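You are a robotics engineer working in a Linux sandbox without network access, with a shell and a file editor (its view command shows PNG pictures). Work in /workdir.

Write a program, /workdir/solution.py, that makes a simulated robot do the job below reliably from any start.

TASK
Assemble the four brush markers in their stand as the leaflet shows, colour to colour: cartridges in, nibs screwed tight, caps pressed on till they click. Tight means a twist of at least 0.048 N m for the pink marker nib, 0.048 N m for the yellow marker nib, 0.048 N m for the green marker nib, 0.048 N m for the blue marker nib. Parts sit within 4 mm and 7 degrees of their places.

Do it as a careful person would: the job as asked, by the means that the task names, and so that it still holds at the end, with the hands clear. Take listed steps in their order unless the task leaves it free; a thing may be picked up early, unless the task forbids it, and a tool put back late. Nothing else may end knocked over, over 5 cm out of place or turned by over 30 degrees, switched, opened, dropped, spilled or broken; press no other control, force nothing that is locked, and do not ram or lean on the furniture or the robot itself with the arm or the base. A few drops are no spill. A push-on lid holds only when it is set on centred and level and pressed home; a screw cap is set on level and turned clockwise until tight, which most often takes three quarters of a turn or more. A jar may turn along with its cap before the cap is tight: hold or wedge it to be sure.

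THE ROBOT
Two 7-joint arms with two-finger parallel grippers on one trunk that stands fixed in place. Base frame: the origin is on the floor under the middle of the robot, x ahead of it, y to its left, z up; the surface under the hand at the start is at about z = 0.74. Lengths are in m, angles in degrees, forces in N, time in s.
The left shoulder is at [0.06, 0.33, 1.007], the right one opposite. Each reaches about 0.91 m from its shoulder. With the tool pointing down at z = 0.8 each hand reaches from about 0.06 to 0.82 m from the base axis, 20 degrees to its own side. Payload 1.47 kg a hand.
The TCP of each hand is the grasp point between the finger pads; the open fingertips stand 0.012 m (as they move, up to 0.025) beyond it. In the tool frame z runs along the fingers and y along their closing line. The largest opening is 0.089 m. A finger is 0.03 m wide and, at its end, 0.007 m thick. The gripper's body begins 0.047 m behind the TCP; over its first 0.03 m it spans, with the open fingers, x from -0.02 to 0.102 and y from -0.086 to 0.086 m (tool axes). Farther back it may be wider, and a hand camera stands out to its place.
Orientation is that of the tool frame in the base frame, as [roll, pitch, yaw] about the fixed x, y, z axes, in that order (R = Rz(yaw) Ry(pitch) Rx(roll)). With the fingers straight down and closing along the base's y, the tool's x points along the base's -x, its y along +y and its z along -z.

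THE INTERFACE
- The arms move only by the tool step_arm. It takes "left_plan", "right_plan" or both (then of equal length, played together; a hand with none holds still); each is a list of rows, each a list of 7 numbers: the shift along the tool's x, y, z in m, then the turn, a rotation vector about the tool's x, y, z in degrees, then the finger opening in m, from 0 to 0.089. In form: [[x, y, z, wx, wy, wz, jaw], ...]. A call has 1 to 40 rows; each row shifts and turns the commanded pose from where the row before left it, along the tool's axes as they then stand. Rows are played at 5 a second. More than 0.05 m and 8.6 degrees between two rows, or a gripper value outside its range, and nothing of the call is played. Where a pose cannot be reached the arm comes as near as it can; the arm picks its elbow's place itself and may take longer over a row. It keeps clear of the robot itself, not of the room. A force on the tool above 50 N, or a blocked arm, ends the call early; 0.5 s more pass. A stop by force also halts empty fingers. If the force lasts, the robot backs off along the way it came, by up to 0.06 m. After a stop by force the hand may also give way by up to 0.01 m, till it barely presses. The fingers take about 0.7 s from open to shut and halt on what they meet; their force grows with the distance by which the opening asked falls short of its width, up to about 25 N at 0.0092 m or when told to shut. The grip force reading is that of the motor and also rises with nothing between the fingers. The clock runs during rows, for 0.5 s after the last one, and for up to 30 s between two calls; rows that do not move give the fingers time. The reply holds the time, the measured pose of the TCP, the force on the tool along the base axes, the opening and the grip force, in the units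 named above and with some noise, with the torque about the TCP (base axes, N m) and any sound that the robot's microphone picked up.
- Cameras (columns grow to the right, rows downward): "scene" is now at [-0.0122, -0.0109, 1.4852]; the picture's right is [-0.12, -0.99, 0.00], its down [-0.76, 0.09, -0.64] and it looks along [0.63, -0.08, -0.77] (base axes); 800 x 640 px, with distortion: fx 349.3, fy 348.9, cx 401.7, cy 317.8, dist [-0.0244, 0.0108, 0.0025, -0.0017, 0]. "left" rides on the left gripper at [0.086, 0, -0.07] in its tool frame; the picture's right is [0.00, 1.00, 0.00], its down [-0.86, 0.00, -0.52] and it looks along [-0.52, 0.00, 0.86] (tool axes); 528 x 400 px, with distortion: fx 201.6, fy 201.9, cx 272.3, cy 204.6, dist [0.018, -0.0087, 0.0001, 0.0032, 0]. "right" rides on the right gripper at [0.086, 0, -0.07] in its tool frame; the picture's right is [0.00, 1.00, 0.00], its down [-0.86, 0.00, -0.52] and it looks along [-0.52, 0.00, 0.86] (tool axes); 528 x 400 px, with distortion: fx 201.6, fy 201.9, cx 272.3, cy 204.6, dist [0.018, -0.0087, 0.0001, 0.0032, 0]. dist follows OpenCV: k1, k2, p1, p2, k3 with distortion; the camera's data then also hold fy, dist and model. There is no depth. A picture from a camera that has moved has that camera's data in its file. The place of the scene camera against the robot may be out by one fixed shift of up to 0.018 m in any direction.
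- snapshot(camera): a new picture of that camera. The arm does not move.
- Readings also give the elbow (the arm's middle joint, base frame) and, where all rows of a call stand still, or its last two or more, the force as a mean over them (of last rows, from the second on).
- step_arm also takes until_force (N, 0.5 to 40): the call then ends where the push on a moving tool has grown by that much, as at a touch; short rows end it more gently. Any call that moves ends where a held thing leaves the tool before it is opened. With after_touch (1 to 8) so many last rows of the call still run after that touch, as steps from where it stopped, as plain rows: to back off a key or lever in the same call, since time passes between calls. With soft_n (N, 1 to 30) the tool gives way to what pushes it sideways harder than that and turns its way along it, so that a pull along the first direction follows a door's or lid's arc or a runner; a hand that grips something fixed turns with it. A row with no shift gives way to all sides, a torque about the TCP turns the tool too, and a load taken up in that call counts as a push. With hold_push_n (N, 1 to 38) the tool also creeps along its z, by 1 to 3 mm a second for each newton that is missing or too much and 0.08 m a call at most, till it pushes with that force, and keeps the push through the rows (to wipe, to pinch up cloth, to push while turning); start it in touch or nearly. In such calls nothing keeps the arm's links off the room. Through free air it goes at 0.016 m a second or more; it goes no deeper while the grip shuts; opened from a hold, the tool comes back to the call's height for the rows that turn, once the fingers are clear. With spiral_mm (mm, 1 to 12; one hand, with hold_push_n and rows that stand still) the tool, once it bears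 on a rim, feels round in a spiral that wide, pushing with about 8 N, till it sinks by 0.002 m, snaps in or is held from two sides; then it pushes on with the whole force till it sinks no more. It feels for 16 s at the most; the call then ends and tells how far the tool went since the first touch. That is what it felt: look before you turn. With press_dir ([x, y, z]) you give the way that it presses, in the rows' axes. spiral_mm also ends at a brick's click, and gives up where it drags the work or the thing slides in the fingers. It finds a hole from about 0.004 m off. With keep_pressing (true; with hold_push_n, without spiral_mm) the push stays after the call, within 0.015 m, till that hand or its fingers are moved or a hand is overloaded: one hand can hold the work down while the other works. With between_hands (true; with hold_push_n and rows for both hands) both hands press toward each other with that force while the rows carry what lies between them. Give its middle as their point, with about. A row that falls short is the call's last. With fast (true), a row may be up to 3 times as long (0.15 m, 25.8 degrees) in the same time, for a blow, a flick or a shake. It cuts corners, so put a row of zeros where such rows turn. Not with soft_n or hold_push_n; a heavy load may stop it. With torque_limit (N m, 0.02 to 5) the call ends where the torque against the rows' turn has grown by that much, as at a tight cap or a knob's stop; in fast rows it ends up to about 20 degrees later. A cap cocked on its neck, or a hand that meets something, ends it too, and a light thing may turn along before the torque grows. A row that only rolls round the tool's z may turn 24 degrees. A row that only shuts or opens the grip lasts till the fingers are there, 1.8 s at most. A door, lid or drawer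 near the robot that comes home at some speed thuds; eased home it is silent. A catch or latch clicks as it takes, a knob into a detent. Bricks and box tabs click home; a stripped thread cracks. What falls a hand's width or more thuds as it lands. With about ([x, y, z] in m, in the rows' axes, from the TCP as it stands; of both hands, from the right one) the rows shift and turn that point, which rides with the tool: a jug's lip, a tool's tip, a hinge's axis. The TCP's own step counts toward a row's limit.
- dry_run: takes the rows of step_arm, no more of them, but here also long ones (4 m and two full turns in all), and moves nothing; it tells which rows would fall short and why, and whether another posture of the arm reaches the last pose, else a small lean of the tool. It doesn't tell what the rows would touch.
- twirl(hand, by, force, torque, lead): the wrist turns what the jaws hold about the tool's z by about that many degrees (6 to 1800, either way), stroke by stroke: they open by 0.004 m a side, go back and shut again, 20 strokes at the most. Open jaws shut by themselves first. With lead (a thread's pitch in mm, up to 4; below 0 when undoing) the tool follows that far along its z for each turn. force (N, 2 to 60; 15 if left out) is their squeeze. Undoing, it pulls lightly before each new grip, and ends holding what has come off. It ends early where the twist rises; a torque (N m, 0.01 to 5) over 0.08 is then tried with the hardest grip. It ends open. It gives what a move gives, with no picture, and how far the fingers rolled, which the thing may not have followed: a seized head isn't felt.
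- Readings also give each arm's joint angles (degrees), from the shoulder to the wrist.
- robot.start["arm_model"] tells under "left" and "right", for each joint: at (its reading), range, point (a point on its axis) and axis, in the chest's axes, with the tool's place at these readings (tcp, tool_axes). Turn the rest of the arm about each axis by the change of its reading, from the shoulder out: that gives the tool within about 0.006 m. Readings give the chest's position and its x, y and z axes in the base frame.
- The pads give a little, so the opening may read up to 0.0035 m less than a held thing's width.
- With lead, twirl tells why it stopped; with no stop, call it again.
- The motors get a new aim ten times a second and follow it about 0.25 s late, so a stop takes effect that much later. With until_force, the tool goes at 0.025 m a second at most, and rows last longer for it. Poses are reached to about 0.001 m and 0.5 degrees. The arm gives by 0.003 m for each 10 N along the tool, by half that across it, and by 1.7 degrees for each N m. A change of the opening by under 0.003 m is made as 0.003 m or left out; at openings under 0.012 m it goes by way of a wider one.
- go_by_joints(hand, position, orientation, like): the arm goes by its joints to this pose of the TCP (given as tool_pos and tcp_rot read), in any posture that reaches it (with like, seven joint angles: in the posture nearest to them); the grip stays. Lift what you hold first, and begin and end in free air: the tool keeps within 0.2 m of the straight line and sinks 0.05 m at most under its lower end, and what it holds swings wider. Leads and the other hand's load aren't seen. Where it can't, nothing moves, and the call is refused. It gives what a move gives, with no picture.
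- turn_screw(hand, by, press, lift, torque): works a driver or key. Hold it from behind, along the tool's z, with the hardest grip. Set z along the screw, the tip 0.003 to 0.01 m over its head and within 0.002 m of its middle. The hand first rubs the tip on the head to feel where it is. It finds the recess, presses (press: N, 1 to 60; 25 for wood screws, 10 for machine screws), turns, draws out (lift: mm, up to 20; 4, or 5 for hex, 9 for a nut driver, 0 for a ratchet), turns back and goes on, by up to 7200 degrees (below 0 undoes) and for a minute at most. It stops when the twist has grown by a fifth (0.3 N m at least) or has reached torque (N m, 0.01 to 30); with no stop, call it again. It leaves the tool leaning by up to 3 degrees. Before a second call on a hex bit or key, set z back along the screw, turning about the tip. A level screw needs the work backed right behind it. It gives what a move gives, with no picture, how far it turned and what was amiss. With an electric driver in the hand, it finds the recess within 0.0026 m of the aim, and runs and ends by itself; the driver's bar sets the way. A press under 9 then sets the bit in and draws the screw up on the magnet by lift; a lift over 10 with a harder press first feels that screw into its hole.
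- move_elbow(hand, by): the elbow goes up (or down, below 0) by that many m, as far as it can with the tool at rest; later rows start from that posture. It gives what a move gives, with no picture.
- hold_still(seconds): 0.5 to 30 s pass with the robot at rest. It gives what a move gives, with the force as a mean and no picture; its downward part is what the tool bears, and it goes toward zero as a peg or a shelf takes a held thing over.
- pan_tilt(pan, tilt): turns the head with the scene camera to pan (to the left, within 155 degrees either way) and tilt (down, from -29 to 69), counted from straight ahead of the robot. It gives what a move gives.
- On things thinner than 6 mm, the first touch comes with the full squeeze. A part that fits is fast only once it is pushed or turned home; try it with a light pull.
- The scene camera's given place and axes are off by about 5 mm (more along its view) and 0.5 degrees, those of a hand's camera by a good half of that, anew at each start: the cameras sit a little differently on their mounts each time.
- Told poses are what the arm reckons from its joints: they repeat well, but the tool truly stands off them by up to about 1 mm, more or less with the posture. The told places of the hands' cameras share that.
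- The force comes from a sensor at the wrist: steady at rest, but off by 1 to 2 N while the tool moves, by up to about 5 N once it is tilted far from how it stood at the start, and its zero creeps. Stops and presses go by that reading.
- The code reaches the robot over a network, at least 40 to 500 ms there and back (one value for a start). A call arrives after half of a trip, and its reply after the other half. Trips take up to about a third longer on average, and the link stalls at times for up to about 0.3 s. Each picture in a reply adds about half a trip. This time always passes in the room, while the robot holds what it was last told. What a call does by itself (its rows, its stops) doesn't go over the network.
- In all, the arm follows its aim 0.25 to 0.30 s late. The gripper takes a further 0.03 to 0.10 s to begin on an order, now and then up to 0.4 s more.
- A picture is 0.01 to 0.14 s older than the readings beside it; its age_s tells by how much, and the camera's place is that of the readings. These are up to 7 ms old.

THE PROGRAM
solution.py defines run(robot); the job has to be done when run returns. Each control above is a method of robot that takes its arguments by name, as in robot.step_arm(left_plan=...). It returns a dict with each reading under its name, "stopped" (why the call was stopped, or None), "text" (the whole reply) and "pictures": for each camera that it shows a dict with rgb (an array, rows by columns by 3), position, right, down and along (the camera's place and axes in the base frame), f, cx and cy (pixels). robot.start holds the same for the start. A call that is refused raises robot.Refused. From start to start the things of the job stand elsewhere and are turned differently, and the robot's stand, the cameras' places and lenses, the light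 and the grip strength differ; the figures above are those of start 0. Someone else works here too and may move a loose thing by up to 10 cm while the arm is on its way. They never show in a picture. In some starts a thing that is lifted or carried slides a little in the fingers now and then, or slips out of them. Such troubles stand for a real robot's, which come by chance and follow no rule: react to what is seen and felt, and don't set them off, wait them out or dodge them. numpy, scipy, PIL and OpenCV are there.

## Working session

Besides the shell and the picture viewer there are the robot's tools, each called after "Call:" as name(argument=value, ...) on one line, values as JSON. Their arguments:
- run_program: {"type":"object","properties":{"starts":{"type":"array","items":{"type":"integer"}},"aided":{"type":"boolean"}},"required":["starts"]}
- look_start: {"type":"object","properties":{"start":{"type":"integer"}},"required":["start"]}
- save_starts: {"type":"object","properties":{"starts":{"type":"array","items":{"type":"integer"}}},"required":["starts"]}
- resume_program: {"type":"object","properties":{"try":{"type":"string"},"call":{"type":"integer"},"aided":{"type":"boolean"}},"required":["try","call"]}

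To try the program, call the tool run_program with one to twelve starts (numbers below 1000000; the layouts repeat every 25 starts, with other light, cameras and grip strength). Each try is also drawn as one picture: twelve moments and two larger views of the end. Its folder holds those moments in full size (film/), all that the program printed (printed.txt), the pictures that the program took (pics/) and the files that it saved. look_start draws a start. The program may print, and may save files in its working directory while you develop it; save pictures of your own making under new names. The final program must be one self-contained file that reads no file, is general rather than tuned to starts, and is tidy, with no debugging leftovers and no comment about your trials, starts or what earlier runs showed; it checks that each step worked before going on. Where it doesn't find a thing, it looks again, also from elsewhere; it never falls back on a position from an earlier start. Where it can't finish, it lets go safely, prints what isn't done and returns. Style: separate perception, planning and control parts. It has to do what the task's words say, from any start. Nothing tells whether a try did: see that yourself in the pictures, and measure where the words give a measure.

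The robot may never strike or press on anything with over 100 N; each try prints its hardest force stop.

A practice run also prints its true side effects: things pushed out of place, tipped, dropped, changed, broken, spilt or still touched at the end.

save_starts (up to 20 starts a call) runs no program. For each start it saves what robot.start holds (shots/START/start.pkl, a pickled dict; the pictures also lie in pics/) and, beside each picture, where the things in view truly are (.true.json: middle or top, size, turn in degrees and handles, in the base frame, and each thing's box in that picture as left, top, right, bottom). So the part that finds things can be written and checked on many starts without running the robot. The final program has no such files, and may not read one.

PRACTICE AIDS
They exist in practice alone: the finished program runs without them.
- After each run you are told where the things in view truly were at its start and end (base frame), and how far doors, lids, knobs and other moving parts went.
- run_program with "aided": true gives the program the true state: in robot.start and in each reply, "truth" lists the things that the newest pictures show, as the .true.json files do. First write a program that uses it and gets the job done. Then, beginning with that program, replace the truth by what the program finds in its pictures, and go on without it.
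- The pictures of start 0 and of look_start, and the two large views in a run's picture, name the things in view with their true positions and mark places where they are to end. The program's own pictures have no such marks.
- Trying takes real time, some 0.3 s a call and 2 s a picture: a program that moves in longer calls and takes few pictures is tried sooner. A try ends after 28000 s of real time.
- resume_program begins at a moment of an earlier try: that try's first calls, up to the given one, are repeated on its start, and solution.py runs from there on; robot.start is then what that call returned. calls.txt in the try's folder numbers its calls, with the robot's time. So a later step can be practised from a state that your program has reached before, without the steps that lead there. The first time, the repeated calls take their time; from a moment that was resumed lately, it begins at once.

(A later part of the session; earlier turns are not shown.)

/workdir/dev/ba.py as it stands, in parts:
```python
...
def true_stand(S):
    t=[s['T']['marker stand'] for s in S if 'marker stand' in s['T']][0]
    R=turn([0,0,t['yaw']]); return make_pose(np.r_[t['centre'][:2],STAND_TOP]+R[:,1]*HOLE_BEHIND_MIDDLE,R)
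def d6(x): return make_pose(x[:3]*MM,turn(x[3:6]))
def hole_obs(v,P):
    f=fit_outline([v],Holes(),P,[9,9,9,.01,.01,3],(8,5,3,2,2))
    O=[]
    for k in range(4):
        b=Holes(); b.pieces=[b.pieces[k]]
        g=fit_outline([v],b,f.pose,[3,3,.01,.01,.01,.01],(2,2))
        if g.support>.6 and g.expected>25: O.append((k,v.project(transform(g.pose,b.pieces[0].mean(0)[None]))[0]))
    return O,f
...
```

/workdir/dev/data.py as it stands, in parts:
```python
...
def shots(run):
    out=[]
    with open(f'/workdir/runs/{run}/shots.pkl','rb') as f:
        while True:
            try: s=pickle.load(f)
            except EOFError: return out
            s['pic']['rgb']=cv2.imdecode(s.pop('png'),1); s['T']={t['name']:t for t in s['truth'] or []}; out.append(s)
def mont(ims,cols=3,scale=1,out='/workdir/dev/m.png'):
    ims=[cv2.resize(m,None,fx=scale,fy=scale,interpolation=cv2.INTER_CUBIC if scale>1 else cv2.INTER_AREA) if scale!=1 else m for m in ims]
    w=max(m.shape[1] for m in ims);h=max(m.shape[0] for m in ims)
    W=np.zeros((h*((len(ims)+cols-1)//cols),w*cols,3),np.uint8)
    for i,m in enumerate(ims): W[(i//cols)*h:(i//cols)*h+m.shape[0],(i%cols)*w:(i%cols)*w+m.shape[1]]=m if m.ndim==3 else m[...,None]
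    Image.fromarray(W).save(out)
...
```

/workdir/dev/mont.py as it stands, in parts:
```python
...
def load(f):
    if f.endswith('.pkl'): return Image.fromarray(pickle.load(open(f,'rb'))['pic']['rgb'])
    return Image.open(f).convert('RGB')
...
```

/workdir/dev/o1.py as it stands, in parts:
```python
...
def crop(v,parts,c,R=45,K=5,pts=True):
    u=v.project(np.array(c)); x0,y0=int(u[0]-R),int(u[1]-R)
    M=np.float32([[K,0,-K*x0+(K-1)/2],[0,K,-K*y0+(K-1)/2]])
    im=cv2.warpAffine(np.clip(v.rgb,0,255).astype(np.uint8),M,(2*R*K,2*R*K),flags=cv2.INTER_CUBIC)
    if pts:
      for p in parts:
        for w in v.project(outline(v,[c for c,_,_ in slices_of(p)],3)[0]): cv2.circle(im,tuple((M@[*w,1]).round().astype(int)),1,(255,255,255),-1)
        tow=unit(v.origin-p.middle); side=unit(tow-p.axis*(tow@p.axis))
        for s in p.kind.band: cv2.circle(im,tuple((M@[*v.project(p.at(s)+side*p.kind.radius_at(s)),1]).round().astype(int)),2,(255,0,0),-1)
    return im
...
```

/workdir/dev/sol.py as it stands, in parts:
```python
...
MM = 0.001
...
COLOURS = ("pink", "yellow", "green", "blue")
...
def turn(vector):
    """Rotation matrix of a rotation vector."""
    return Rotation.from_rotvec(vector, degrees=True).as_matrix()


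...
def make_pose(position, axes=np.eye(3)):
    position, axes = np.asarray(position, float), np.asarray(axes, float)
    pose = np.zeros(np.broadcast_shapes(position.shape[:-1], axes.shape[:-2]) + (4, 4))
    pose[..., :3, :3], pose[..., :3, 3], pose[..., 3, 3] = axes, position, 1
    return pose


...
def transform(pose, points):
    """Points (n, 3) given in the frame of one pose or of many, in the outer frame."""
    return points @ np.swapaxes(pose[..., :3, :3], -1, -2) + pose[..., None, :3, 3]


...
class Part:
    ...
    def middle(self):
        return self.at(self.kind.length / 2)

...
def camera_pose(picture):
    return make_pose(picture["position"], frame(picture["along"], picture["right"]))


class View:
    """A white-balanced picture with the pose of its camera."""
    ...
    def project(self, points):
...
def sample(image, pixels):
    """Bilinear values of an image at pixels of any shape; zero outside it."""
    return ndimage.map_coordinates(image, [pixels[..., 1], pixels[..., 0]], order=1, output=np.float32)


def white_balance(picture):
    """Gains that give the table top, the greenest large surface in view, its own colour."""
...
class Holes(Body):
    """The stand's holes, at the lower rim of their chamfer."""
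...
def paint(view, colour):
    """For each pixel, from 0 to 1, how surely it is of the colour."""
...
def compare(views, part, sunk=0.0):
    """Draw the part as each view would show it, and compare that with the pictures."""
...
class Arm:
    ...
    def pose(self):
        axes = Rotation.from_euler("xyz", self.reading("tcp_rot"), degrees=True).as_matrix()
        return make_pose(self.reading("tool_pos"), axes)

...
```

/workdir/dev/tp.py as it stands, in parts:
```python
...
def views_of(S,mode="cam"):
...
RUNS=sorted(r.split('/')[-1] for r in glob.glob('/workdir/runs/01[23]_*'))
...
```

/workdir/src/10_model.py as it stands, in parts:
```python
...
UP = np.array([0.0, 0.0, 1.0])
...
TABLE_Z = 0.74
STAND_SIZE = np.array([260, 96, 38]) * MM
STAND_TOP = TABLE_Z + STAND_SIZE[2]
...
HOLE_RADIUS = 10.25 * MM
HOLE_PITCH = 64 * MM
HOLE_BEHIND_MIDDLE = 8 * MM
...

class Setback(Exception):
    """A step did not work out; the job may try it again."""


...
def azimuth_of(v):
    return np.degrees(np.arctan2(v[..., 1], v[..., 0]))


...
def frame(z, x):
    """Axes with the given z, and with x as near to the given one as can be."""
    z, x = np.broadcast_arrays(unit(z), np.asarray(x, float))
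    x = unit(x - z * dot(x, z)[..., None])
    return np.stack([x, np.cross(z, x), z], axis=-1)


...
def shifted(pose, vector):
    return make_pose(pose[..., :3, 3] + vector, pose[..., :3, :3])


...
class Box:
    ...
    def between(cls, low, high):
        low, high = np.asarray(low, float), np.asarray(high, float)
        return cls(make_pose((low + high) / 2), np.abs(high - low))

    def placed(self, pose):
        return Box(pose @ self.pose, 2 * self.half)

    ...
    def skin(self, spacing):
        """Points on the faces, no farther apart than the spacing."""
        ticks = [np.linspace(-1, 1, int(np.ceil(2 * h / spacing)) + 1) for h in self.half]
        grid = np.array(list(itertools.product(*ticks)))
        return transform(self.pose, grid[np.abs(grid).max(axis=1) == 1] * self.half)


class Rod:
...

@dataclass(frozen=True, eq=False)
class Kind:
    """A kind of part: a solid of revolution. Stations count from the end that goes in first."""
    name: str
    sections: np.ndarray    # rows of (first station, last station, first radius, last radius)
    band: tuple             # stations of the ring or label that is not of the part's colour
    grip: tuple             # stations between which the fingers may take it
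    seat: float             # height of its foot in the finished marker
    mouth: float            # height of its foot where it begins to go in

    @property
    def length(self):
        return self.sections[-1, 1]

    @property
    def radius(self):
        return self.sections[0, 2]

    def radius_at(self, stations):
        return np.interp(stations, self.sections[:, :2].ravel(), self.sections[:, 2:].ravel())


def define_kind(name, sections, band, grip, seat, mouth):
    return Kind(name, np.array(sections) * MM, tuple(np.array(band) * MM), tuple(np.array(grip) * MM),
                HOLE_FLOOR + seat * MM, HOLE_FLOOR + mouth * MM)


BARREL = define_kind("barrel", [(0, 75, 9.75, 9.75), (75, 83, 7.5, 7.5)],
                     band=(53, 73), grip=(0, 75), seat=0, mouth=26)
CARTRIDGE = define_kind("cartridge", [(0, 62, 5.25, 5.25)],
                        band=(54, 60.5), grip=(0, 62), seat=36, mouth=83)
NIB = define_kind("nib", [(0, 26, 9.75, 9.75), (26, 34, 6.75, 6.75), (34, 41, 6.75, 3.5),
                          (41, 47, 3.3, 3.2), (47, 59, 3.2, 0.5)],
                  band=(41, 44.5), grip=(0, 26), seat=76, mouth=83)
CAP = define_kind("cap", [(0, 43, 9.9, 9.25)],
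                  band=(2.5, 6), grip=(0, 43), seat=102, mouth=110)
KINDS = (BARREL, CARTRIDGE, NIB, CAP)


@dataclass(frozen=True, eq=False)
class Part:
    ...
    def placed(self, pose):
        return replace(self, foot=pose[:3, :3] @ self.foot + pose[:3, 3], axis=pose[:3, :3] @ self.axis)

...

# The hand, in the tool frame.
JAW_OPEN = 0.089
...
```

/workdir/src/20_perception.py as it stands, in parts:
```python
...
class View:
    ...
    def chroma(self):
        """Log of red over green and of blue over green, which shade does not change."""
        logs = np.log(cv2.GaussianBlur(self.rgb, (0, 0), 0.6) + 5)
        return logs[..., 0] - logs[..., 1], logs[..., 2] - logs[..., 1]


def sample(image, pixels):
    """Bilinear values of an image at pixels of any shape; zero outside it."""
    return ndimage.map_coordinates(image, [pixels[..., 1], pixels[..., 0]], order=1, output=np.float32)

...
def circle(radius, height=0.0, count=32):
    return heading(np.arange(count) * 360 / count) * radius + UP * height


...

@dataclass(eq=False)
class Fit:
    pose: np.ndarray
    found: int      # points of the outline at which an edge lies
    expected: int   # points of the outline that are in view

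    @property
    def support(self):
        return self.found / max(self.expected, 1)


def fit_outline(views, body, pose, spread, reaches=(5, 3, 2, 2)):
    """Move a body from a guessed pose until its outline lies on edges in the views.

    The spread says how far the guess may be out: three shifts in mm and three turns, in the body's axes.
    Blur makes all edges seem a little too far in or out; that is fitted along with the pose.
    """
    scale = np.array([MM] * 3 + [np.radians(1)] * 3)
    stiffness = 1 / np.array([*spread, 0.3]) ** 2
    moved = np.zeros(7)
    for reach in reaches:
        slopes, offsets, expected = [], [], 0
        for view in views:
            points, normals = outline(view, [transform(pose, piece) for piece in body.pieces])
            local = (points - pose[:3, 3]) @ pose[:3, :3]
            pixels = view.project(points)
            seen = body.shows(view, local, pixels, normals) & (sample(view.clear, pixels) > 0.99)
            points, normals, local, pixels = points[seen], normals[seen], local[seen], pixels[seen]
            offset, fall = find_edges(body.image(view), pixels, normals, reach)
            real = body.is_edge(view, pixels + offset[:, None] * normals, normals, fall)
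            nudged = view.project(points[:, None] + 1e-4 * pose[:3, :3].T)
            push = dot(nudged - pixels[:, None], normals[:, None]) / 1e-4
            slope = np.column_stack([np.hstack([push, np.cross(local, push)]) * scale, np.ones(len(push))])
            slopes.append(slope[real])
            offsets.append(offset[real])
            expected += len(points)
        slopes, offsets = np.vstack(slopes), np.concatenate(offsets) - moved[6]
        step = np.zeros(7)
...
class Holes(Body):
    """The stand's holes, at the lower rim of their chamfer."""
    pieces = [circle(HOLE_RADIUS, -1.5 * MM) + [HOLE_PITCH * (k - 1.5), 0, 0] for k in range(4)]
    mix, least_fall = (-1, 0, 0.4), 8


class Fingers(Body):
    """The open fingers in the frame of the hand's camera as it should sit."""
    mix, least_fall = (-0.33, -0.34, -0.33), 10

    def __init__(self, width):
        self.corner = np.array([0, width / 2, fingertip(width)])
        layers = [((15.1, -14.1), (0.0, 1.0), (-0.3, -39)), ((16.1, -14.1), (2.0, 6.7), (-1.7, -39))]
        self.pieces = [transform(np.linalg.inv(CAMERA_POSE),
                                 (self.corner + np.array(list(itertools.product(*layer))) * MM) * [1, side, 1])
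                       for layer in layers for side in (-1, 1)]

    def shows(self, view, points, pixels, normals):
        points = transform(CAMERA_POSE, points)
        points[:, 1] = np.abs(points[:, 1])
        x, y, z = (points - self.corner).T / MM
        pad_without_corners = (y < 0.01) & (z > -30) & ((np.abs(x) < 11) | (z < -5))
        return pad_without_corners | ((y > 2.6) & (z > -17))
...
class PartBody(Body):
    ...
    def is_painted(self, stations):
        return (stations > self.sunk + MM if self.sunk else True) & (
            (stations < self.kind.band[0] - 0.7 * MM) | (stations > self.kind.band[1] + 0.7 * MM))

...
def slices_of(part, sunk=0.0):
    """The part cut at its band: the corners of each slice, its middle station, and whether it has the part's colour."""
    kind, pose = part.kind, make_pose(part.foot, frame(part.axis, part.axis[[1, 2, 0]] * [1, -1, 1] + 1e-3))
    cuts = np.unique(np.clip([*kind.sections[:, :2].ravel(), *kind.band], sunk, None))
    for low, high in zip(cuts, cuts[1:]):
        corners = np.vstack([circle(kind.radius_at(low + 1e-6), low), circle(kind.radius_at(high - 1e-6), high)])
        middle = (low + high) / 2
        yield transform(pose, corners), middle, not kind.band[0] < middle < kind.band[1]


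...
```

```bash
cd /workdir/dev; cat > o5.py <<'E'
from o1 import *
def ba2(S,h,P,free):
    V=[];Ob=[]
    for s in S:
        if s['cam']==h and s['tag']=='stand':
            v=View(s['pic'],camera_pose(s['pic']),white_balance(s['pic'])); V.append((v,v.pose.copy(),v.focus.copy(),v.distortion.copy(),v.middle.copy())); Ob.append(hole_obs(v,P)[0])
    C=np.array([p.mean(0) for p in Holes.pieces])
    def res(x):
        Q=P@make_pose(x[6:9]*MM,turn([0,0,x[9]])); r=[]
        for (v,p0,f,d,m),O in zip(V,Ob):
            v.pose=p0@d6(x); v.origin=v.pose[:3,3]; v.focus=f*(1+x[10]/100); v.distortion=d+[x[11]/100,0,0,0,0]; v.middle=m+x[12:14]
            for k,uv in O: r+=list((v.project(transform(Q,C[k][None]))[0]-uv)/.2)
        return np.r_[r,x[:3]/3,x[3:6]/.3,x[8]/.3,x[10:]/free]
    o=least_squares(res,np.zeros(14)); return o.x,o.fun[:-11]*.2
for r,h in (('012_start6','right'),('013_start10','left'),('013_start15','right'),('013_start4','right'),('013_start15','left')):
    S=shots(r); P=true_stand(S)
    for free in (1e-3,3):
        x,res=ba2(S,h,P,free); print(r,h,'rms %.2f'%res.std(),x[10:]); 
    print(res.reshape(-1,8).round(1), [s['pic']['age_s'] for s in S if s['cam']==h and s['tag']=='stand'])
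import pickle
print({(p['scene']['f'],p['left']['f'],p['right']['cx']) for k in range(25) for p in [pickle.load(open(f'/workdir/shots/{k}/start.pkl','rb'))['pictures']]})
E
OMP_NUM_THREADS=1 python3 o5.py; grep -n "go_by\|shot" ../runs/013_start15/log.txt | sed -n 20,48p | cut -c1-150
```

```text
012_start6 right rms 0.84 [-0. -0. -0. -0.]
012_start6 right rms 0.82 [-2.91 -0.75 -1.15 -1.98]
[[ 1.  -0.9  1.  -1.3  1.5 -0.8  1.2 -0.7]
 [-1.3  0.6 -1.   0.5 -1.3  0.6 -0.3 -0.7]
 [ 0.1  0.7 -0.4  1.8 -0.1  0.9  0.8 -0.3]
 [ 0.1 -0.1 -0.4 -0.2 -0.4 -0.3 -0.5  0.1]] [0.026, 0.024, 0.041, 0.046]
013_start10 left rms 0.53 [-0.  0.  0.  0.]
013_start10 left rms 0.52 [ 0.11 -0.12  1.18  2.49]
[[ 0.9 -0.1  0.2 -0.1  0.4 -0.   0.5  0.3]
 [ 0.6 -0.4  0.3  0.2  0.3 -0.1  0.4 -0.1]
 [ 0.   0.1  0.4  0.3  0.1  0.7  0.3  0.2]
 [-0.9 -0.2 -1.5 -0.1 -1.3 -0.2 -0.7 -0.4]] [0.099, 0.091, 0.07, 0.095]
013_start15 right rms 0.43 [0. 0. 0. 0.]
013_start15 right rms 0.37 [4.41 1.17 0.04 2.56]
[[-0.7 -0.1 -1.  -0.3 -0.6 -0.3 -0.4 -0.2]
 [ 0.1  0.6  0.3  0.3 -0.3  0.4 -0.2 -0.2]
 [ 0.4  0.1  0.3  0.4  0.1  0.1  0.2 -0.2]
 [ 0.4 -0.1  0.5 -0.1  0.3 -0.2  0.5 -0.1]] [0.126, 0.136, 0.132, 0.139]
013_start4 right rms 0.35 [-0.  0.  0. -0.]
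013_start4 right rms 0.30 [-2.52  0.25  2.46 -2.56]
[[ 0.4  0.2  0.5  0.1  0.9  0.1  0.3  0.2]
 [-0.1 -0.3  0.2 -0.2 -0.1  0.5 -0.4 -0.4]
 [-0.1  0.  -0.   0.1 -0.   0.1 -0.2  0. ]
 [-0.3 -0.1 -0.4 -0.1 -0.3 -0.2 -0.4 -0.1]] [0.102, 0.13, 0.108, 0.115]
013_start15 left rms 0.27 [-0.  0.  0.  0.]
013_start15 left rms 0.24 [1.54 0.37 1.62 1.99]
[[ 0.3 -0.2 -0.2 -0.2  0.3 -0.2  0.2 -0.1]
 [ 0.1 -0.1  0.3  0.4  0.2 -0.2  0.2 -0.2]
 [ 0.   0.1  0.   0.4  0.1 -0.1  0.1 -0. ]
 [-0.2 -0.  -0.5  0.2 -0.6  0.2 -0.3  0.1]] [0.118, 0.129, 0.111, 0.112]
{(321.3, 201.6, 272.3), (336.1, 201.6, 272.3), (358.9, 201.6, 272.3), (317.6, 201.6, 272.3), (408.6, 201.6, 272.3), (399.8, 201.6, 272.3), (369.7, 201.6, 272.3), (378.2, 201.6, 272.3), (313.6, 201.6, 272.3), (344.5, 201.6, 272.3), (411.0, 201.6, 272.3), (329.1, 201.6, 272.3), (333.6, 201.6, 272.3), (384.6, 201.6, 272.3), (319.5, 201.6, 272.3), (390.3, 201.6, 272.3), (385.7, 201.6, 272.3), (368.0, 201.6, 272.3), (378.5, 201.6, 272.3), (352.4, 201.6, 272.3), (362.9, 201.6, 272.3), (333.2, 201.6, 272.3), (349.3, 201.6, 272.3), (311.2, 201.6, 272.3), (312.8, 201.6, 272.3)}
22:    30.4 go_by l n0 [513.4 347.1 836.2] q [  18   11  -34  135 -116  -16  103] F [0.5, 0.3, 0.0] T [-0.03, 0.04, 0.0] w 0.0888 dq 2  
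23:   shot 8 left carts
24:    34.0 go_by l n0 [ 330.6  519.9 1030. ] q [-16 -39 -16 142 -10  67  -7] F [0.1, 0.0, -0.1] T [0.01, 0.01, 0.0] w 0.0888 dq 0  
25:    36.1 go_by r n0 [598.9 -40.6 881.6] q [ 19  21  10 112  -7  28   5] F [0.1, 0.0, 0.4] T [0.0, 0.02, 0.02] w 0.0888 dq 1  
26:   shot 9 right stand
27:    38.7 go_by r n0 [679.8 -72.  887.8] q [ -1  47  30  69  -7  66 -77] F [-0.1, 0.3, 0.4] T [-0.05, -0.01, 0.01] w 0.0888 dq 2  
28:   shot 10 right stand
29:    43.0 go_by r n0 [643.7  37.4 898.5] q [35 52 -2 51 -3 77 94] F [-0.3, -0.2, -0.4] T [0.03, -0.04, 0.01] w 0.0888 dq 1  
30:   shot 11 right stand
31:    45.7 go_by r n0 [571.6 -56.5 848.9] q [ 32  20  -6 135 -10 -15  10] F [0.1, 0.0, 0.3] T [-0.01, 0.05, 0.02] w 0.0888 dq 4  
32:   shot 12 right stand
33:    47.4 go_by r n0 [ 649.5 -358.5  858.5] q [ -3  19   0 118   5  22  -8] F [-0.1, -0.1, 0.2] T [0.01, 0.0, 0.01] w 0.0888 dq 1  
34:   shot 13 right nibs
35:    48.7 go_by r n0 [ 647.7 -272.9  858.2] q [  8  20  -2 118  -2  22   6] F [0.3, -0.2, -0.2] T [0.05, 0.0, 0.03] w 0.0888 dq 2  
36:   shot 14 right nibs
37:    50.2 go_by r n0 [ 512.  -273.5  858.3] q [ 11  -2  -4 148  -7  15  11] F [0.1, -0.2, 0.4] T [0.03, 0.03, 0.01] w 0.0888 dq 2  
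38:   shot 15 right nibs
39:    51.6 go_by r n0 [ 514.1 -359.6  858.3] q [  7  -2 -11 147   7  15 -12] F [-0.3, 0.3, 0.3] T [-0.04, -0.03, -0.01] w 0.0888 dq 1  
40:   shot 16 right nibs
41:    53.4 go_by r n0 [ 709.1 -343.3  837.1] q [  8  32 -10 104   7  26  -1] F [-0.5, -0.3, -0.1] T [0.05, -0.07, 0.03] w 0.0888 dq 1  
42:   shot 17 right far
43:    54.8 go_by r n0 [ 701.9 -428.1  838.2] q [  0  32  -9 103  13  26 -13] F [0.4, 0.3, 0.0] T [-0.03, 0.05, -0.01] w 0.0888 dq 1  
44:   shot 18 right far
```

```bash
cd /workdir
cd dev; cat > o5.py <<'E'
from o1 import *
ims=[]
for r in ('013_start4','012_start17','013_start10','013_start21'):
    S=shots(r); ims.append(S[0]['pic']['rgb'][100:480,40:760])
mont(ims,2)
E
python3 o5.py
```

```text
(no output)
```

View /workdir/dev/m.png

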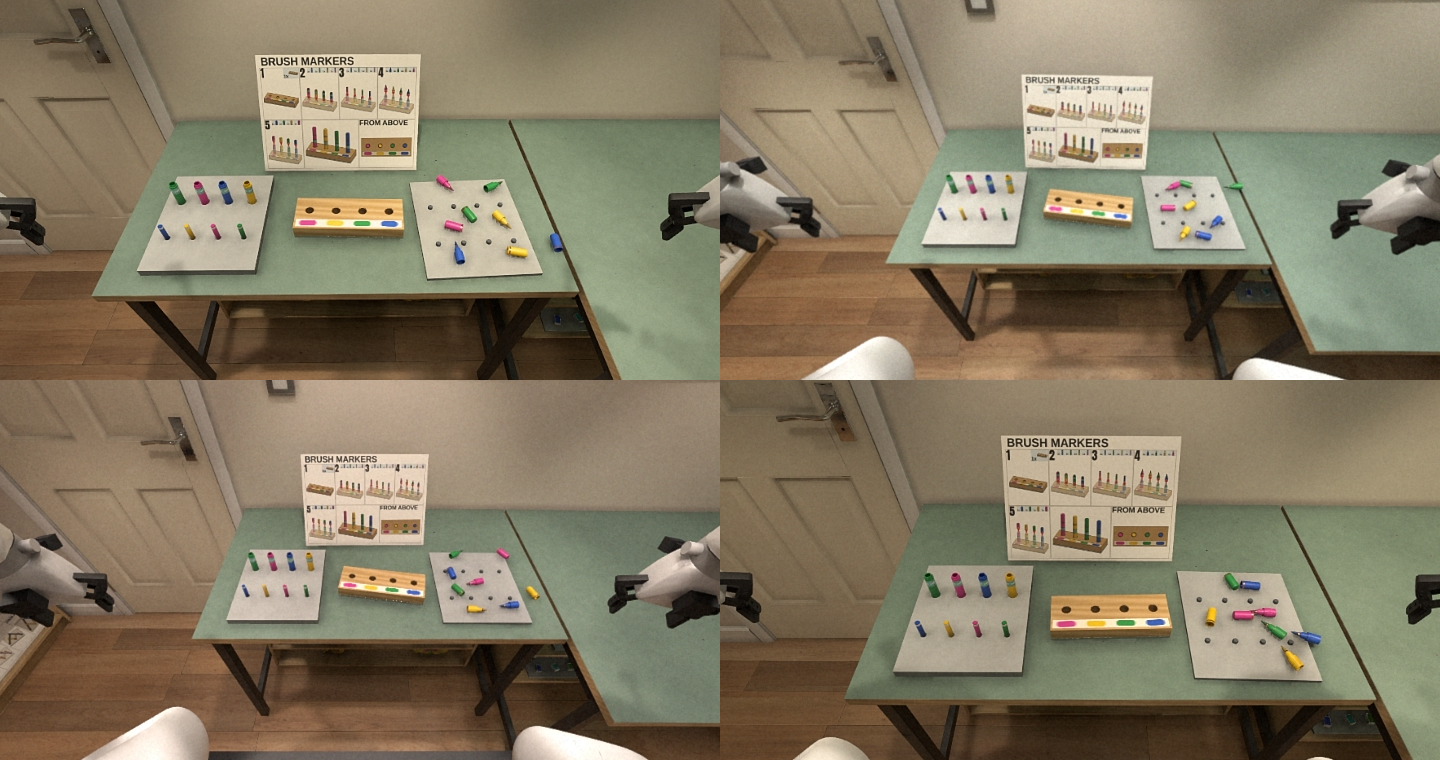

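```bash
cd /workdir/dev; cat > o5.py <<'E'
from o1 import *
def top(v,c,z,R=.17,res=.001):
    g=np.arange(R,-R,-res); X,Y=np.meshgrid(c[0]+g,c[1]+g,indexing='ij')
    u=v.project(np.stack([X,Y,np.full_like(X,z)],-1)).astype(np.float32)
    return cv2.remap(v.rgb*v.clear[...,None],u[...,0],u[...,1],cv2.INTER_LINEAR)
ims=[]
for r in ('013_start4','013_start10','013_start21','013_start8'):
    S=views_of(shots(r)); T={}
    for s in S: T.update(s['T'])
    st=true_stand(S)[:3,3]
    for tags,z,dy in((('nibs',),.749,-.29),(('barrels','carts'),.76,.29)):
        c=st+[0,dy,0]; A=np.array([top(s['view'],c,z) for s in S if s['tag'] in tags])
        n=(A.max(-1,keepdims=True)>0); im=np.nanmedian(np.where(n,A,np.nan),0); im=np.nan_to_num(im)
        im=np.clip(im,0,255).astype(np.uint8).copy()
        for k in range(20,340,50): im[k,::4]=255; im[::4,k]=255
        ims.append(im)
    print(r,st,[ (n,t['centre'],t['size'],t['yaw']) for n,t in T.items() if n.split()[0] not in COLOURS])
mont(ims,4)
E
OMP_NUM_THREADS=1 python3 o5.py 2>&1 | grep -v Warn
```

```text
  n=(A.max(-1,keepdims=True)>0); im=np.nanmedian(np.where(n,A,np.nan),0); im=np.nan_to_num(im)
013_start4 [0.61 0.02 0.78] [('marker stand', [0.6, 0.019, 0.759], [0.26, 0.096, 0.038], -92.0)]
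013_start10 [ 0.65 -0.06  0.78] [('marker stand', [0.638, -0.063, 0.759], [0.26, 0.096, 0.038], -98.0)]
013_start21 [ 0.55 -0.06  0.78] [('marker stand', [0.544, -0.057, 0.759], [0.26, 0.096, 0.038], -89.0)]
013_start8 [0.7  0.08 0.78] [('marker stand', [0.69, 0.078, 0.759], [0.26, 0.096, 0.038], -100.0)]
```

View /workdir/dev/m.png

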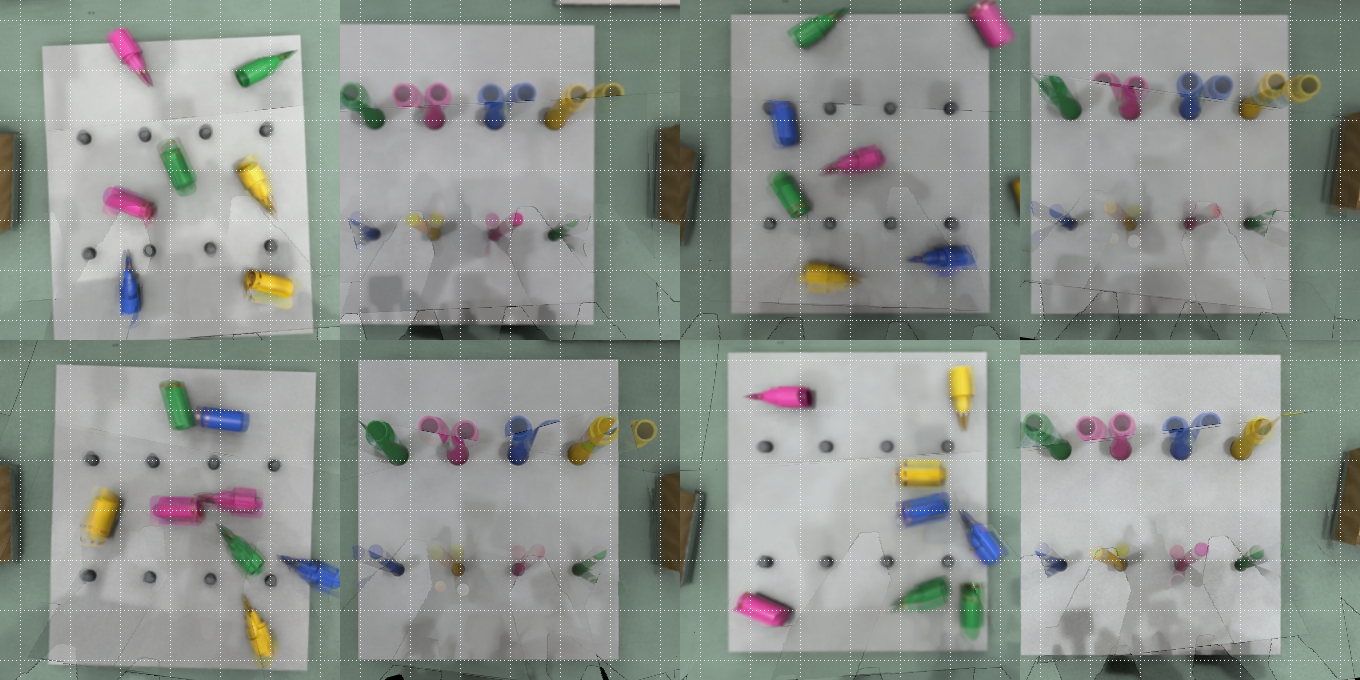

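```bash
cd /workdir/dev; cat > o5.py <<'E'
from o1 import *
ims=[]
for r in RUNS:
    S=views_of(shots(r)[:1]+[]); s=S[0]; v=s['view']; st=true_stand(S); c=st[:3,3]
    red,blue=(cv2.GaussianBlur(x,(0,0),1.) for x in v.chroma); L=v.rgb.mean(2)
    def at(p):
        u=v.project(np.array(p)); return '(%+.2f %+.2f %3d)'%(sample(red,u[None])[0],sample(blue,u[None])[0],sample(L,u[None])[0])
    print(r[4:11],'wood',at(c+st[:3,1]*.02),'board',at([c[0]-.11,c[1]+.29,.76]),'table',at([c[0]-.13,c[1],.74]),'wall',at([c[0]+.5,c[1]+.4,.85]),'leaf',at([c[0]+.3,c[1]-.15,.975]),'floor',at([c[0]+.1,c[1]+.2,0]))
    if r in ('013_start10','012_start17'):
        im=np.dstack([np.clip(.5+red*2.5,0,1)*255]*3); 
        for col,rgb in zip(COLOURS,((255,0,200),(255,255,0),(0,200,0),(0,80,255))): im[paint(v,col)>.5]=rgb
        u=v.project(c).astype(int); ims.append(cv2.resize(im[u[1]-135:u[1]+65,u[0]-175:u[0]+175].astype(np.uint8),None,fx=2,fy=2,interpolation=0))
mont(ims,2)
E
python3 o5.py
```

```text
start1 wood (+0.20 -0.37 144) board (-0.01 -0.01 162) table (-0.15 -0.11 115) wall (+0.04 -0.10 109) leaf (+0.02 -0.04 164) floor (+0.37 -0.58  15)
start17 wood (+0.17 -0.33 192) board (+0.00 -0.03 211) table (-0.14 -0.10 146) wall (+0.02 -0.12 150) leaf (-0.00 -0.06 225) floor (+0.23 -0.50  33)
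start6 wood (+0.19 -0.37 164) board (-0.02 -0.03 139) table (-0.14 -0.11 137) wall (+0.02 -0.11 116) leaf (+0.01 -0.05 181) floor (+0.22 -0.38  66)
start10 wood (+0.20 -0.37 169) board (-0.00 -0.02 189) table (-0.14 -0.11 136) wall (+0.04 -0.11 137) leaf (+0.04 -0.08 164) floor (+0.32 -0.52  24)
start11 wood (+0.21 -0.35 155) board (+0.01 -0.01 184) table (-0.15 -0.11 123) wall (+0.04 -0.10 120) leaf (+0.02 -0.05 181) floor (+0.30 -0.55  24)
start12 wood (+0.19 -0.34 178) board (-0.01 -0.01 184) table (-0.14 -0.10 140) wall (+0.04 -0.10 138) leaf (+0.03 -0.05 195) floor (+0.29 -0.43  28)
start15 wood (+0.16 -0.34 180) board (-0.03 -0.01 187) table (-0.15 -0.10 144) wall (+0.01 -0.10 140) leaf (-0.08 -0.06  75) floor (+0.16 -0.41  41)
start20 wood (+0.21 -0.39 156) board (+0.00 -0.02 172) table (-0.14 -0.11 137) wall (+0.04 -0.10 117) leaf (+0.03 -0.05 187) floor (+0.29 -0.51  23)
start21 wood (+0.19 -0.35 155) board (-0.00 +0.00 160) table (-0.15 -0.11 126) wall (+0.04 -0.08 114) leaf (+0.00 -0.00 133) floor (+0.34 -0.55  27)
start4 wood (+0.17 -0.34 181) board (-0.01 +0.00 182) table (-0.14 -0.10 142) wall (+0.03 -0.10 131) leaf (+0.08 +0.01 136) floor (+0.21 -0.49  33)
start8 wood (+0.15 -0.37 186) board (-0.00 -0.02 203) table (-0.14 -0.10 151) wall (+0.03 -0.12 141) leaf (-0.02 -0.05 223) floor (+0.27 -0.45  30)
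```

View /workdir/dev/m.png

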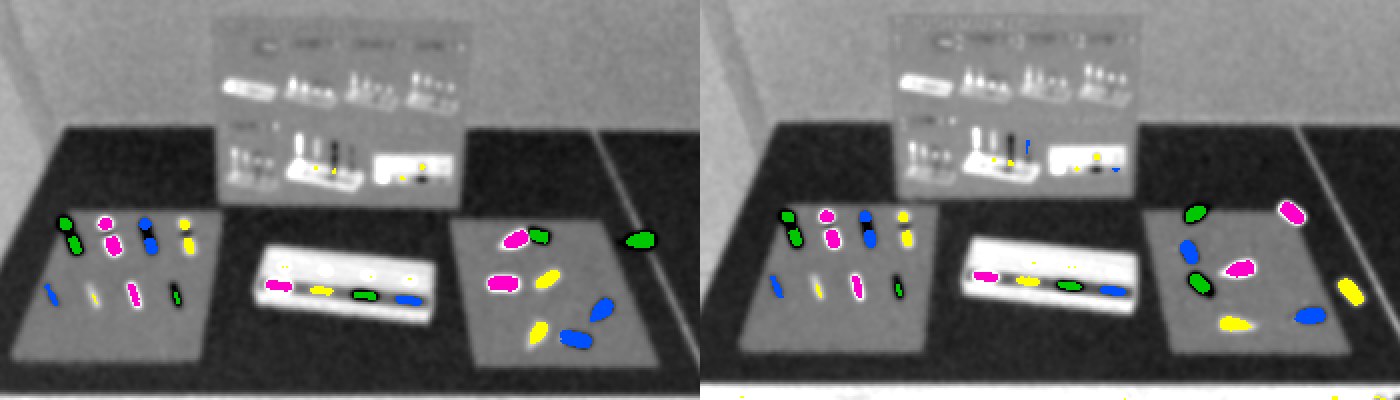

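```bash
cd /workdir; python3 - <<'E'
p='src/10_model.py'; s=open(p).read()
a=s.index('@dataclass(frozen=True, eq=False)\nclass Kind'); b=s.index('@dataclass(frozen=True, eq=False)\nclass Part')
s=s[:a]+'''@dataclass(frozen=True, eq=False)
class Kind:
    """A solid of revolution. Stations count along its axis from its foot, the end that goes in first."""
    name: str
    sections: np.ndarray    # rows of (first station, last station, first radius, last radius)
    bands: np.ndarray       # rows of the stations between which it is not of its own colour

    @property
    def length(self):
        return self.sections[-1, 1]

    @property
    def radius(self):
        return self.sections[0, 2]

    @property
    def shank(self):
        """The length of its first section, by which the fingers take it."""
        return self.sections[0, 1]

    def radius_at(self, stations):
        return np.interp(stations, self.sections[:, :2].ravel(), self.sections[:, 2:].ravel())

    def is_coloured(self, stations, margin=0.0):
        stations = np.asarray(stations)[..., None]
        return np.all((stations < self.bands[:, 0] - margin) | (stations > self.bands[:, 1] + margin), axis=-1)

    def topped(self, upper, station):
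        """What shows of it with another part's foot at a station: a thin part goes into it, a wide one over it."""
        cut = station if upper.radius >= self.radius else self.length
        sections = [(s0, min(s1, cut), r0, r1) for s0, s1, r0, r1 in self.sections if s0 < cut]
        sections += [(max(s0 + station, cut), s1 + station, r0, r1) for s0, s1, r0, r1 in upper.sections]
        return Kind("marker", np.array(sections), np.vstack([self.bands[self.bands[:, 0] < cut], upper.bands + station]))


def define_kind(name, sections, band):
    return Kind(name, np.array(sections) * MM, np.array([band]) * MM)


BARREL = define_kind("barrel", [(0, 75, 9.75, 9.75), (75, 83, 7.5, 7.5)], band=(53, 73))
CARTRIDGE = define_kind("cartridge", [(0, 62, 5.25, 5.25)], band=(54, 60.5))
NIB = define_kind("nib", [(0, 26, 9.75, 9.75), (26, 34, 6.75, 6.75), (34, 41, 6.75, 3.5),
                          (41, 47, 3.3, 3.2), (47, 59, 3.2, 0.5)], band=(40.5, 44.5))
CAP = define_kind("cap", [(0, 43, 9.9, 9.25)], band=(2.5, 6))
KINDS = (BARREL, CARTRIDGE, NIB, CAP)


@dataclass(frozen=True, eq=False)
class Step:
    """A step of the leaflet. Heights count from the floor of the stand's hole to the part's foot."""
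    name: str
    kind: Kind      # the part that it adds, if any
    mouth: float    # where that part begins to go in
    seat: float     # where it ends
    shape: Kind     # the marker after the step


def define_steps():
    filled = BARREL.topped(CARTRIDGE, 36 * MM)
    tight = filled.topped(NIB, 76 * MM)
    return (Step("barrel in the stand", BARREL, 26 * MM, 0.0, BARREL),
            Step("cartridge in", CARTRIDGE, 83 * MM, 36 * MM, filled),
            Step("nib set on", NIB, 98 * MM, 81.5 * MM, filled.topped(NIB, 81.5 * MM)),
            Step("nib screwed tight", None, 81.5 * MM, 76 * MM, tight),
            Step("cap pressed on", CAP, 135 * MM, 102 * MM, tight.topped(CAP, 102 * MM)))


STEPS = SET_BARREL, SET_CARTRIDGE, SET_NIB, TIGHTEN, SET_CAP = define_steps()


'''+s[b:]
a=s.index('@dataclass(eq=False)\nclass Stand'); b=s.index('# The hand, in the tool frame.')
s=s[:a]+'''@dataclass(eq=False)
class Stand:
    """The stand. Its x runs along the row of holes and its y from the labels to the holes."""
    pose: np.ndarray    # of the middle of its top face
    order: tuple        # the colours of the labels along x

    def hole(self, colour):
        return transform(self.pose, HOLES)[self.order.index(colour)]

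    def solid(self):
        return slab(STAND_SIZE).placed(self.pose)


@dataclass(eq=False)
class Board:
    """A board on which parts are laid out: a thick one with sockets or a thin one with studs."""
    pose: np.ndarray    # of the middle of its top face
    studded: bool

    @property
    def size(self):
        return np.array([*BOARD_SIZE, self.pose[2, 3] - TABLE_Z])

    def solid(self):
        return slab(self.size).placed(self.pose)

    def studs(self):
        feet = transform(self.pose, STUDS) if self.studded else []
        return [Rod(foot, foot + STUD_HEIGHT * UP, STUD_RADIUS) for foot in feet]


def slab(size):
    """A box that hangs under the origin."""
    return Box(make_pose(-UP * size[2] / 2), size)


'''+s[b:]
a=s.index('HOLE_PITCH = '); b=s.index('\n\nclass Setback')
s=s[:a]+'''HOLES = np.array([(x, 8, 0) for x in (-96, -32, 32, 96)]) * MM
LABELS = HOLES - np.array([0, 40.5, 0]) * MM
BOARD_SIZE = np.array([300, 260]) * MM
SOCKET_BOARD_TOP, STUD_BOARD_TOP = TABLE_Z + 20 * MM, TABLE_Z + 9 * MM
STUDS = np.array([(x, y, 0) for x in (-60, 55) for y in (-90, -30, 30, 90)]) * MM
STUD_RADIUS, STUD_HEIGHT = 5.5 * MM, 7 * MM
LEAFLET_WIDTH, LEAFLET_SLANT, LEAFLET_LEAN = 0.42, 0.282, 20.0
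'''+s[b:]
open(p,'w').write(s)

p='src/20_perception.py'; s=open(p).read()
s=s.replace('''        return (stations > self.sunk + MM if self.sunk else True) & (
            (stations < self.kind.band[0] - 0.7 * MM) | (stations > self.kind.band[1] + 0.7 * MM))''','''        return self.kind.is_coloured(stations, 0.7 * MM) & (stations > self.sunk + MM if self.sunk else True)''')
s=s.replace("*kind.band], sunk","*kind.bands.ravel()], sunk").replace("not kind.band[0] < middle < kind.band[1]","bool(kind.is_coloured(middle))")
s=s.replace('''    pieces = [circle(HOLE_RADIUS, -1.5 * MM) + [HOLE_PITCH * (k - 1.5), 0, 0] for k in range(4)]
    mix, least_fall = (-1, 0, 0.4), 8
''','''    mix, least_fall = (-1, 0, 0.4), 8

    def __init__(self, middles):
        self.pieces = [circle(HOLE_RADIUS, -1.5 * MM) + middle for middle in middles]


class OnTable(Body):
    """A pale or wooden thing, which is redder than the table round it."""
    least_fall = 0.012

    def __init__(self, corners):
        self.pieces = [corners]

    def image(self, view):
        return view.redness

    def is_edge(self, view, pixels, normals, falls):
        return (falls > self.least_fall) & (sample(surface(view, "table"), pixels + 3 * normals) > 0.5)
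''')
s=s.replace('''        return logs[..., 0] - logs[..., 1], logs[..., 2] - logs[..., 1]
''','''        return logs[..., 0] - logs[..., 1], logs[..., 2] - logs[..., 1]

    @functools.cached_property
    def redness(self):
        return cv2.GaussianBlur(self.chroma[0], (0, 0), 0.8)
''')
s+='''

# --- The table from the head's camera ----------------------------------------

SURFACE_REDNESS = {"table": -0.15, "pale": 0.0, "wood": 0.2}
CELL = 4 * MM
WORK_AREA = np.array([[0.2, -0.8], [1.1, 0.8]])


def surface(view, name):
    """For each pixel, from 0 to 1, how surely it shows that surface."""
    if name not in view.maps:
        view.maps[name] = np.clip(1.5 - np.abs(view.redness - SURFACE_REDNESS[name]) / 0.07, 0, 1)
    return view.maps[name]


def placements(view, name, height, inside, outside, yaws):
    """Level poses, best first, at which one rectangle (x0, x1, y0, y1) shows a surface and others the table."""
    cells = np.stack(np.meshgrid(*(np.arange(a, b, CELL) for a, b in WORK_AREA.T), [height], indexing="ij"), -1)[:, :, 0]
    own, table = (sample(surface(view, key), view.project(cells)) for key in (name, "table"))
    ticks = np.arange(-60, 61) * CELL
    offsets = np.stack(np.meshgrid(ticks, ticks, indexing="ij"), -1)

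    def share(image, rectangles, yaw):
        x, y = np.moveaxis(offsets @ turn(UP * yaw)[:2, :2], -1, 0)
        masks = [(x >= x0) & (x <= x1) & (y >= y0) & (y <= y1) for x0, x1, y0, y1 in rectangles]
        return cv2.filter2D(image, -1, np.float32(np.mean([m / m.sum() for m in masks], axis=0)))

    scores = np.array([share(own, [inside], yaw) + share(table, outside, yaw) for yaw in yaws]) / 2
    while scores.max() > 0.6:
        k, row, column = np.unravel_index(np.argmax(scores), scores.shape)
        yield make_pose(cells[row, column], turn(UP * yaws[k]))
        scores[:, np.linalg.norm(cells - cells[row, column], axis=-1) < 0.2] = 0


def slab_placements(view, name, size, height):
    x, y = np.asarray(size[:2]) / 2
    near, far = 6 * MM, 22 * MM + height - TABLE_Z
    rim = [(x + near, x + far, -y, y), (-x - far, -x - near, -y, y), (-x, x, y + near, y + far), (-x, x, -y - far, -y - near)]
    return placements(view, name, height, (-x, x, -y, y), rim, np.arange(-90, 90, 4))


def fit_slab(views, size, pose, reaches):
    return fit_outline(views, OnTable(slab(size).skin(1.0)), pose, [15, 15, 0.01, 0.01, 0.01, 4], reaches)


def find_stand(view):
    """The stand, with the order of the colours read from its labels; or None."""
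    patch = np.array([(x, y, 0) for x in (-10, 0, 10) for y in (-3, 0, 3)]) * MM
    for rough in slab_placements(view, "wood", STAND_SIZE, STAND_TOP):
        fitted = fit_slab([view], STAND_SIZE, rough, (6, 4, 2, 2)).pose
        for pose in (fitted, fitted @ make_pose(np.zeros(3), turn(UP * 180))):
            pixels = view.project(transform(pose, LABELS[:, None] + patch))
            shares = np.array([sample(paint(view, colour), pixels).mean(axis=1) for colour in COLOURS])
            order = max(itertools.permutations(range(4)), key=lambda order: shares[order, range(4)].sum())
            if np.sort(shares[order, range(4)])[1] > 0.3:
                return Stand(pose, tuple(COLOURS[k] for k in order))
    return None


def find_boards(view):
    """The boards; the one with studs shows them as dark dots."""
    light = view.rgb.max(axis=2)
    dots = 1 - ndimage.minimum_filter(light, 7) / (cv2.medianBlur(np.uint8(light.clip(0, 255)), 15) + 1.0)
    boards = []
    for rough in itertools.islice(slab_placements(view, "pale", BOARD_SIZE, STUD_BOARD_TOP), 2):
        board = refined_board([view], Board(rough, True), (6, 4, 2, 2))
        pixels = view.project(transform(board.pose, STUDS))
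        coloured = np.max([sample(cv2.dilate(paint(view, c), np.ones((7, 7))), pixels) for c in COLOURS], axis=0)
        if np.sum((sample(dots, pixels) > 0.25) & (coloured < 0.3)) < 2:
            raised = shifted(board.pose, (SOCKET_BOARD_TOP - STUD_BOARD_TOP) * UP)
            board = refined_board([view], Board(raised, False), (6, 4, 2, 2))
        boards.append(board)
    return boards


def refined_board(views, board, reaches):
    fit = fit_slab(views, board.size, board.pose, reaches)
    return replace(board, pose=fit.pose) if fit.support > 0.4 and fit.found > 60 else board


def find_leaflet(view):
    """A box that begins at the leaflet's leaning face and takes in all that is behind it; or None."""
    y, lean = LEAFLET_WIDTH / 2, make_pose(np.zeros(3), turn([0, LEAFLET_LEAN, 0]))
    face = transform(lean, np.array([(0, side * y, z) for side in (-1, 1) for z in (0, LEAFLET_SLANT)]))
    rim = [(-0.02, -0.004, -y, y), (0, 0.05, y + 0.01, y + 0.05), (0, 0.05, -y - 0.05, -y - 0.01)]
    for rough in placements(view, "pale", TABLE_Z, (0.004, 0.03, -y, y), rim, np.arange(-40, 41, 4)):
        fit = fit_outline([view], OnTable(face), rough, [15, 15, 0.01, 0.01, 0.01, 4], (6, 4, 2, 2))
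        if fit.support > 0.25:
            return Box.between([0, -y, -0.1], [0.25, y, LEAFLET_SLANT]).placed(fit.pose @ lean)
    return None
'''
open(p,'w').write(s)
E
python3 dev/build.py dev/rec.py dev/survey.py; cd dev; python3 - <<'E'
s=open('ba.py').read()
s=s.replace("return make_pose(np.r_[t['centre'][:2],STAND_TOP]+R[:,1]*HOLE_BEHIND_MIDDLE,R)","return make_pose(np.r_[t['centre'][:2],STAND_TOP],R)")
s=s[:s.index('def d6')]
open('ba.py','w').write(s)
s=open('o1.py').read().replace("p.kind.band:","p.kind.bands.ravel():"); open('o1.py','w').write(s)
E
cat > ts.py <<'E'
from o1 import *
import pickle
ims=[]
def wire(im,v,box,col):
    P=v.project(box.skin(1.0))
    cv2.polylines(im,[cv2.convexHull(np.int32(P*8))],True,col,1,cv2.LINE_AA,3)
for r in RUNS:
    S=views_of(shots(r)[:1]); v=S[0]['view']; st=true_stand(S); t=time.time()
    sd=find_stand(v); B=find_boards(v); L=find_leaflet(v)
    f=lambda p:(np.r_[(p[:2,3]-sd.pose[:2,3])/MM,azimuth_of(p[:3,0])]).round().astype(int)
    print(r[4:],(sd.pose[:2,3]-st[:2,3])/MM,round(azimuth_of(sd.pose[:3,0])-azimuth_of(st[:3,0]),1),''.join(c[0] for c in sd.order),[(int(b.studded),f(b.pose).tolist()) for b in B],f(L.pose@make_pose([-.125,0,-.091])) if L else None,'%.1fs'%(time.time()-t))
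    im=np.clip(v.rgb,0,255).astype(np.uint8)
    wire(im,v,sd.solid(),(255,0,0))
    for b in B: wire(im,v,b.solid(),(0,0,255) if b.studded else (255,0,255))
    if L: wire(im,v,L,(255,255,0))
    u=v.project(st[:3,3]).astype(int); ims.append(im[u[1]-150:u[1]+80,u[0]-200:u[0]+200])
mont(ims[:6],3)
E
OMP_NUM_THREADS=1 python3 ts.py
```

```text
start1 [22.45 -9.12] 0.1 pygb [(1, [8, -314, -6]), (0, [8, 331, 0])] [199   7  -2] 0.8s
start17 [-0.43  3.29] -0.6 pygb [(1, [8, -309, 0]), (0, [17, 350, -1])] [201  14  -2] 0.8s
start6 [ 3.66 -4.14] 0.3 pygb [(1, [19, -284, 0]), (0, [20, 349, 0])] [210  20   0] 0.8s
start10 [17.96 -6.01] -0.7 pygb [(1, [12, -299, 0]), (0, [15, 330, 0])] [206  64   1] 0.8s
start11 [  1.96 -12.54] -0.3 pygb [(1, [22, -291, -4]), (0, [18, 335, 0])] [201   7   0] 0.8s
start12 [ 0.1  -4.15] -0.1 pygb [(1, [6, -320, -4]), (0, [22, 329, -1])] [210  44   2] 0.8s
start15 [2.73 4.59] 0.8 pygb [(1, [-1, -307, -1]), (0, [-24, 309, 1])] [167  -2   1] 0.8s
start20 [ 9.09 -3.34] 1.1 pygb [(0, [13, 346, 0]), (1, [19, -286, 0])] [210  17  -1] 0.8s
start21 [ 2.11 -8.78] 0.1 pygb [(1, [-5, -299, -2]), (0, [8, 316, 0])] [189  43   0] 0.8s
start4 [ 3.23 16.36] 0.9 pygb [(1, [-10, -303, 3]), (0, [-4, 336, 1])] [185  23   1] 0.8sTraceback (most recent call last):
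  File "/workdir/dev/ts.py", line 11, in <module>
    print(r[4:],(sd.pose[:2,3]-st[:2,3])/MM,round(azimuth_of(sd.pose[:3,0])-azimuth_of(st[:3,0]),1),''.join(c[0] for c in sd.order),[(int(b.studded),f(b.pose).tolist()) for b in B],f(L.pose@make_pose([-.125,0,-.091])) if L else None,'%.1fs'%(time.time()-t))
                 ^^^^^^^
AttributeError: 'NoneType' object has no attribute 'pose'
```

```bash
cd /workdir/dev; cat > o5.py <<'E'
from o1 import *
S=views_of(shots('013_start8')[:1]); v=S[0]['view']; st=true_stand(S)
for rough in slab_placements(v,'wood',STAND_SIZE,STAND_TOP):
    f=fit_slab([v],STAND_SIZE,rough,(6,4,2,2)); print(rough[:3,3],f.pose[:3,3],f.support,st[:3,3])
    px=v.project(transform(f.pose,LABELS)); print([sample(c,px) for c in v.chroma],[sample(paint(v,c),px) for c in COLOURS])
raw=S[0]['pic']['rgb']; u=v.project(st[:3,3]).astype(int)
mont([raw[u[1]-30:u[1]+30,u[0]-70:u[0]+70]],1,5)
E
python3 o5.py
```

```text
[ 0.2  -0.61  0.78] [ 0.2  -0.61  0.78] 0.00909090909090909 [0.69 0.08 0.78]
[array([-0.02,  0.21,  0.22,  0.27], dtype=float32), array([ 0.01, -0.37, -0.35, -0.35], dtype=float32)] [array([0., 0., 0., 0.], dtype=float32), array([0., 0., 0., 0.], dtype=float32), array([0., 0., 0., 0.], dtype=float32), array([0., 0., 0., 0.], dtype=float32)]
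```

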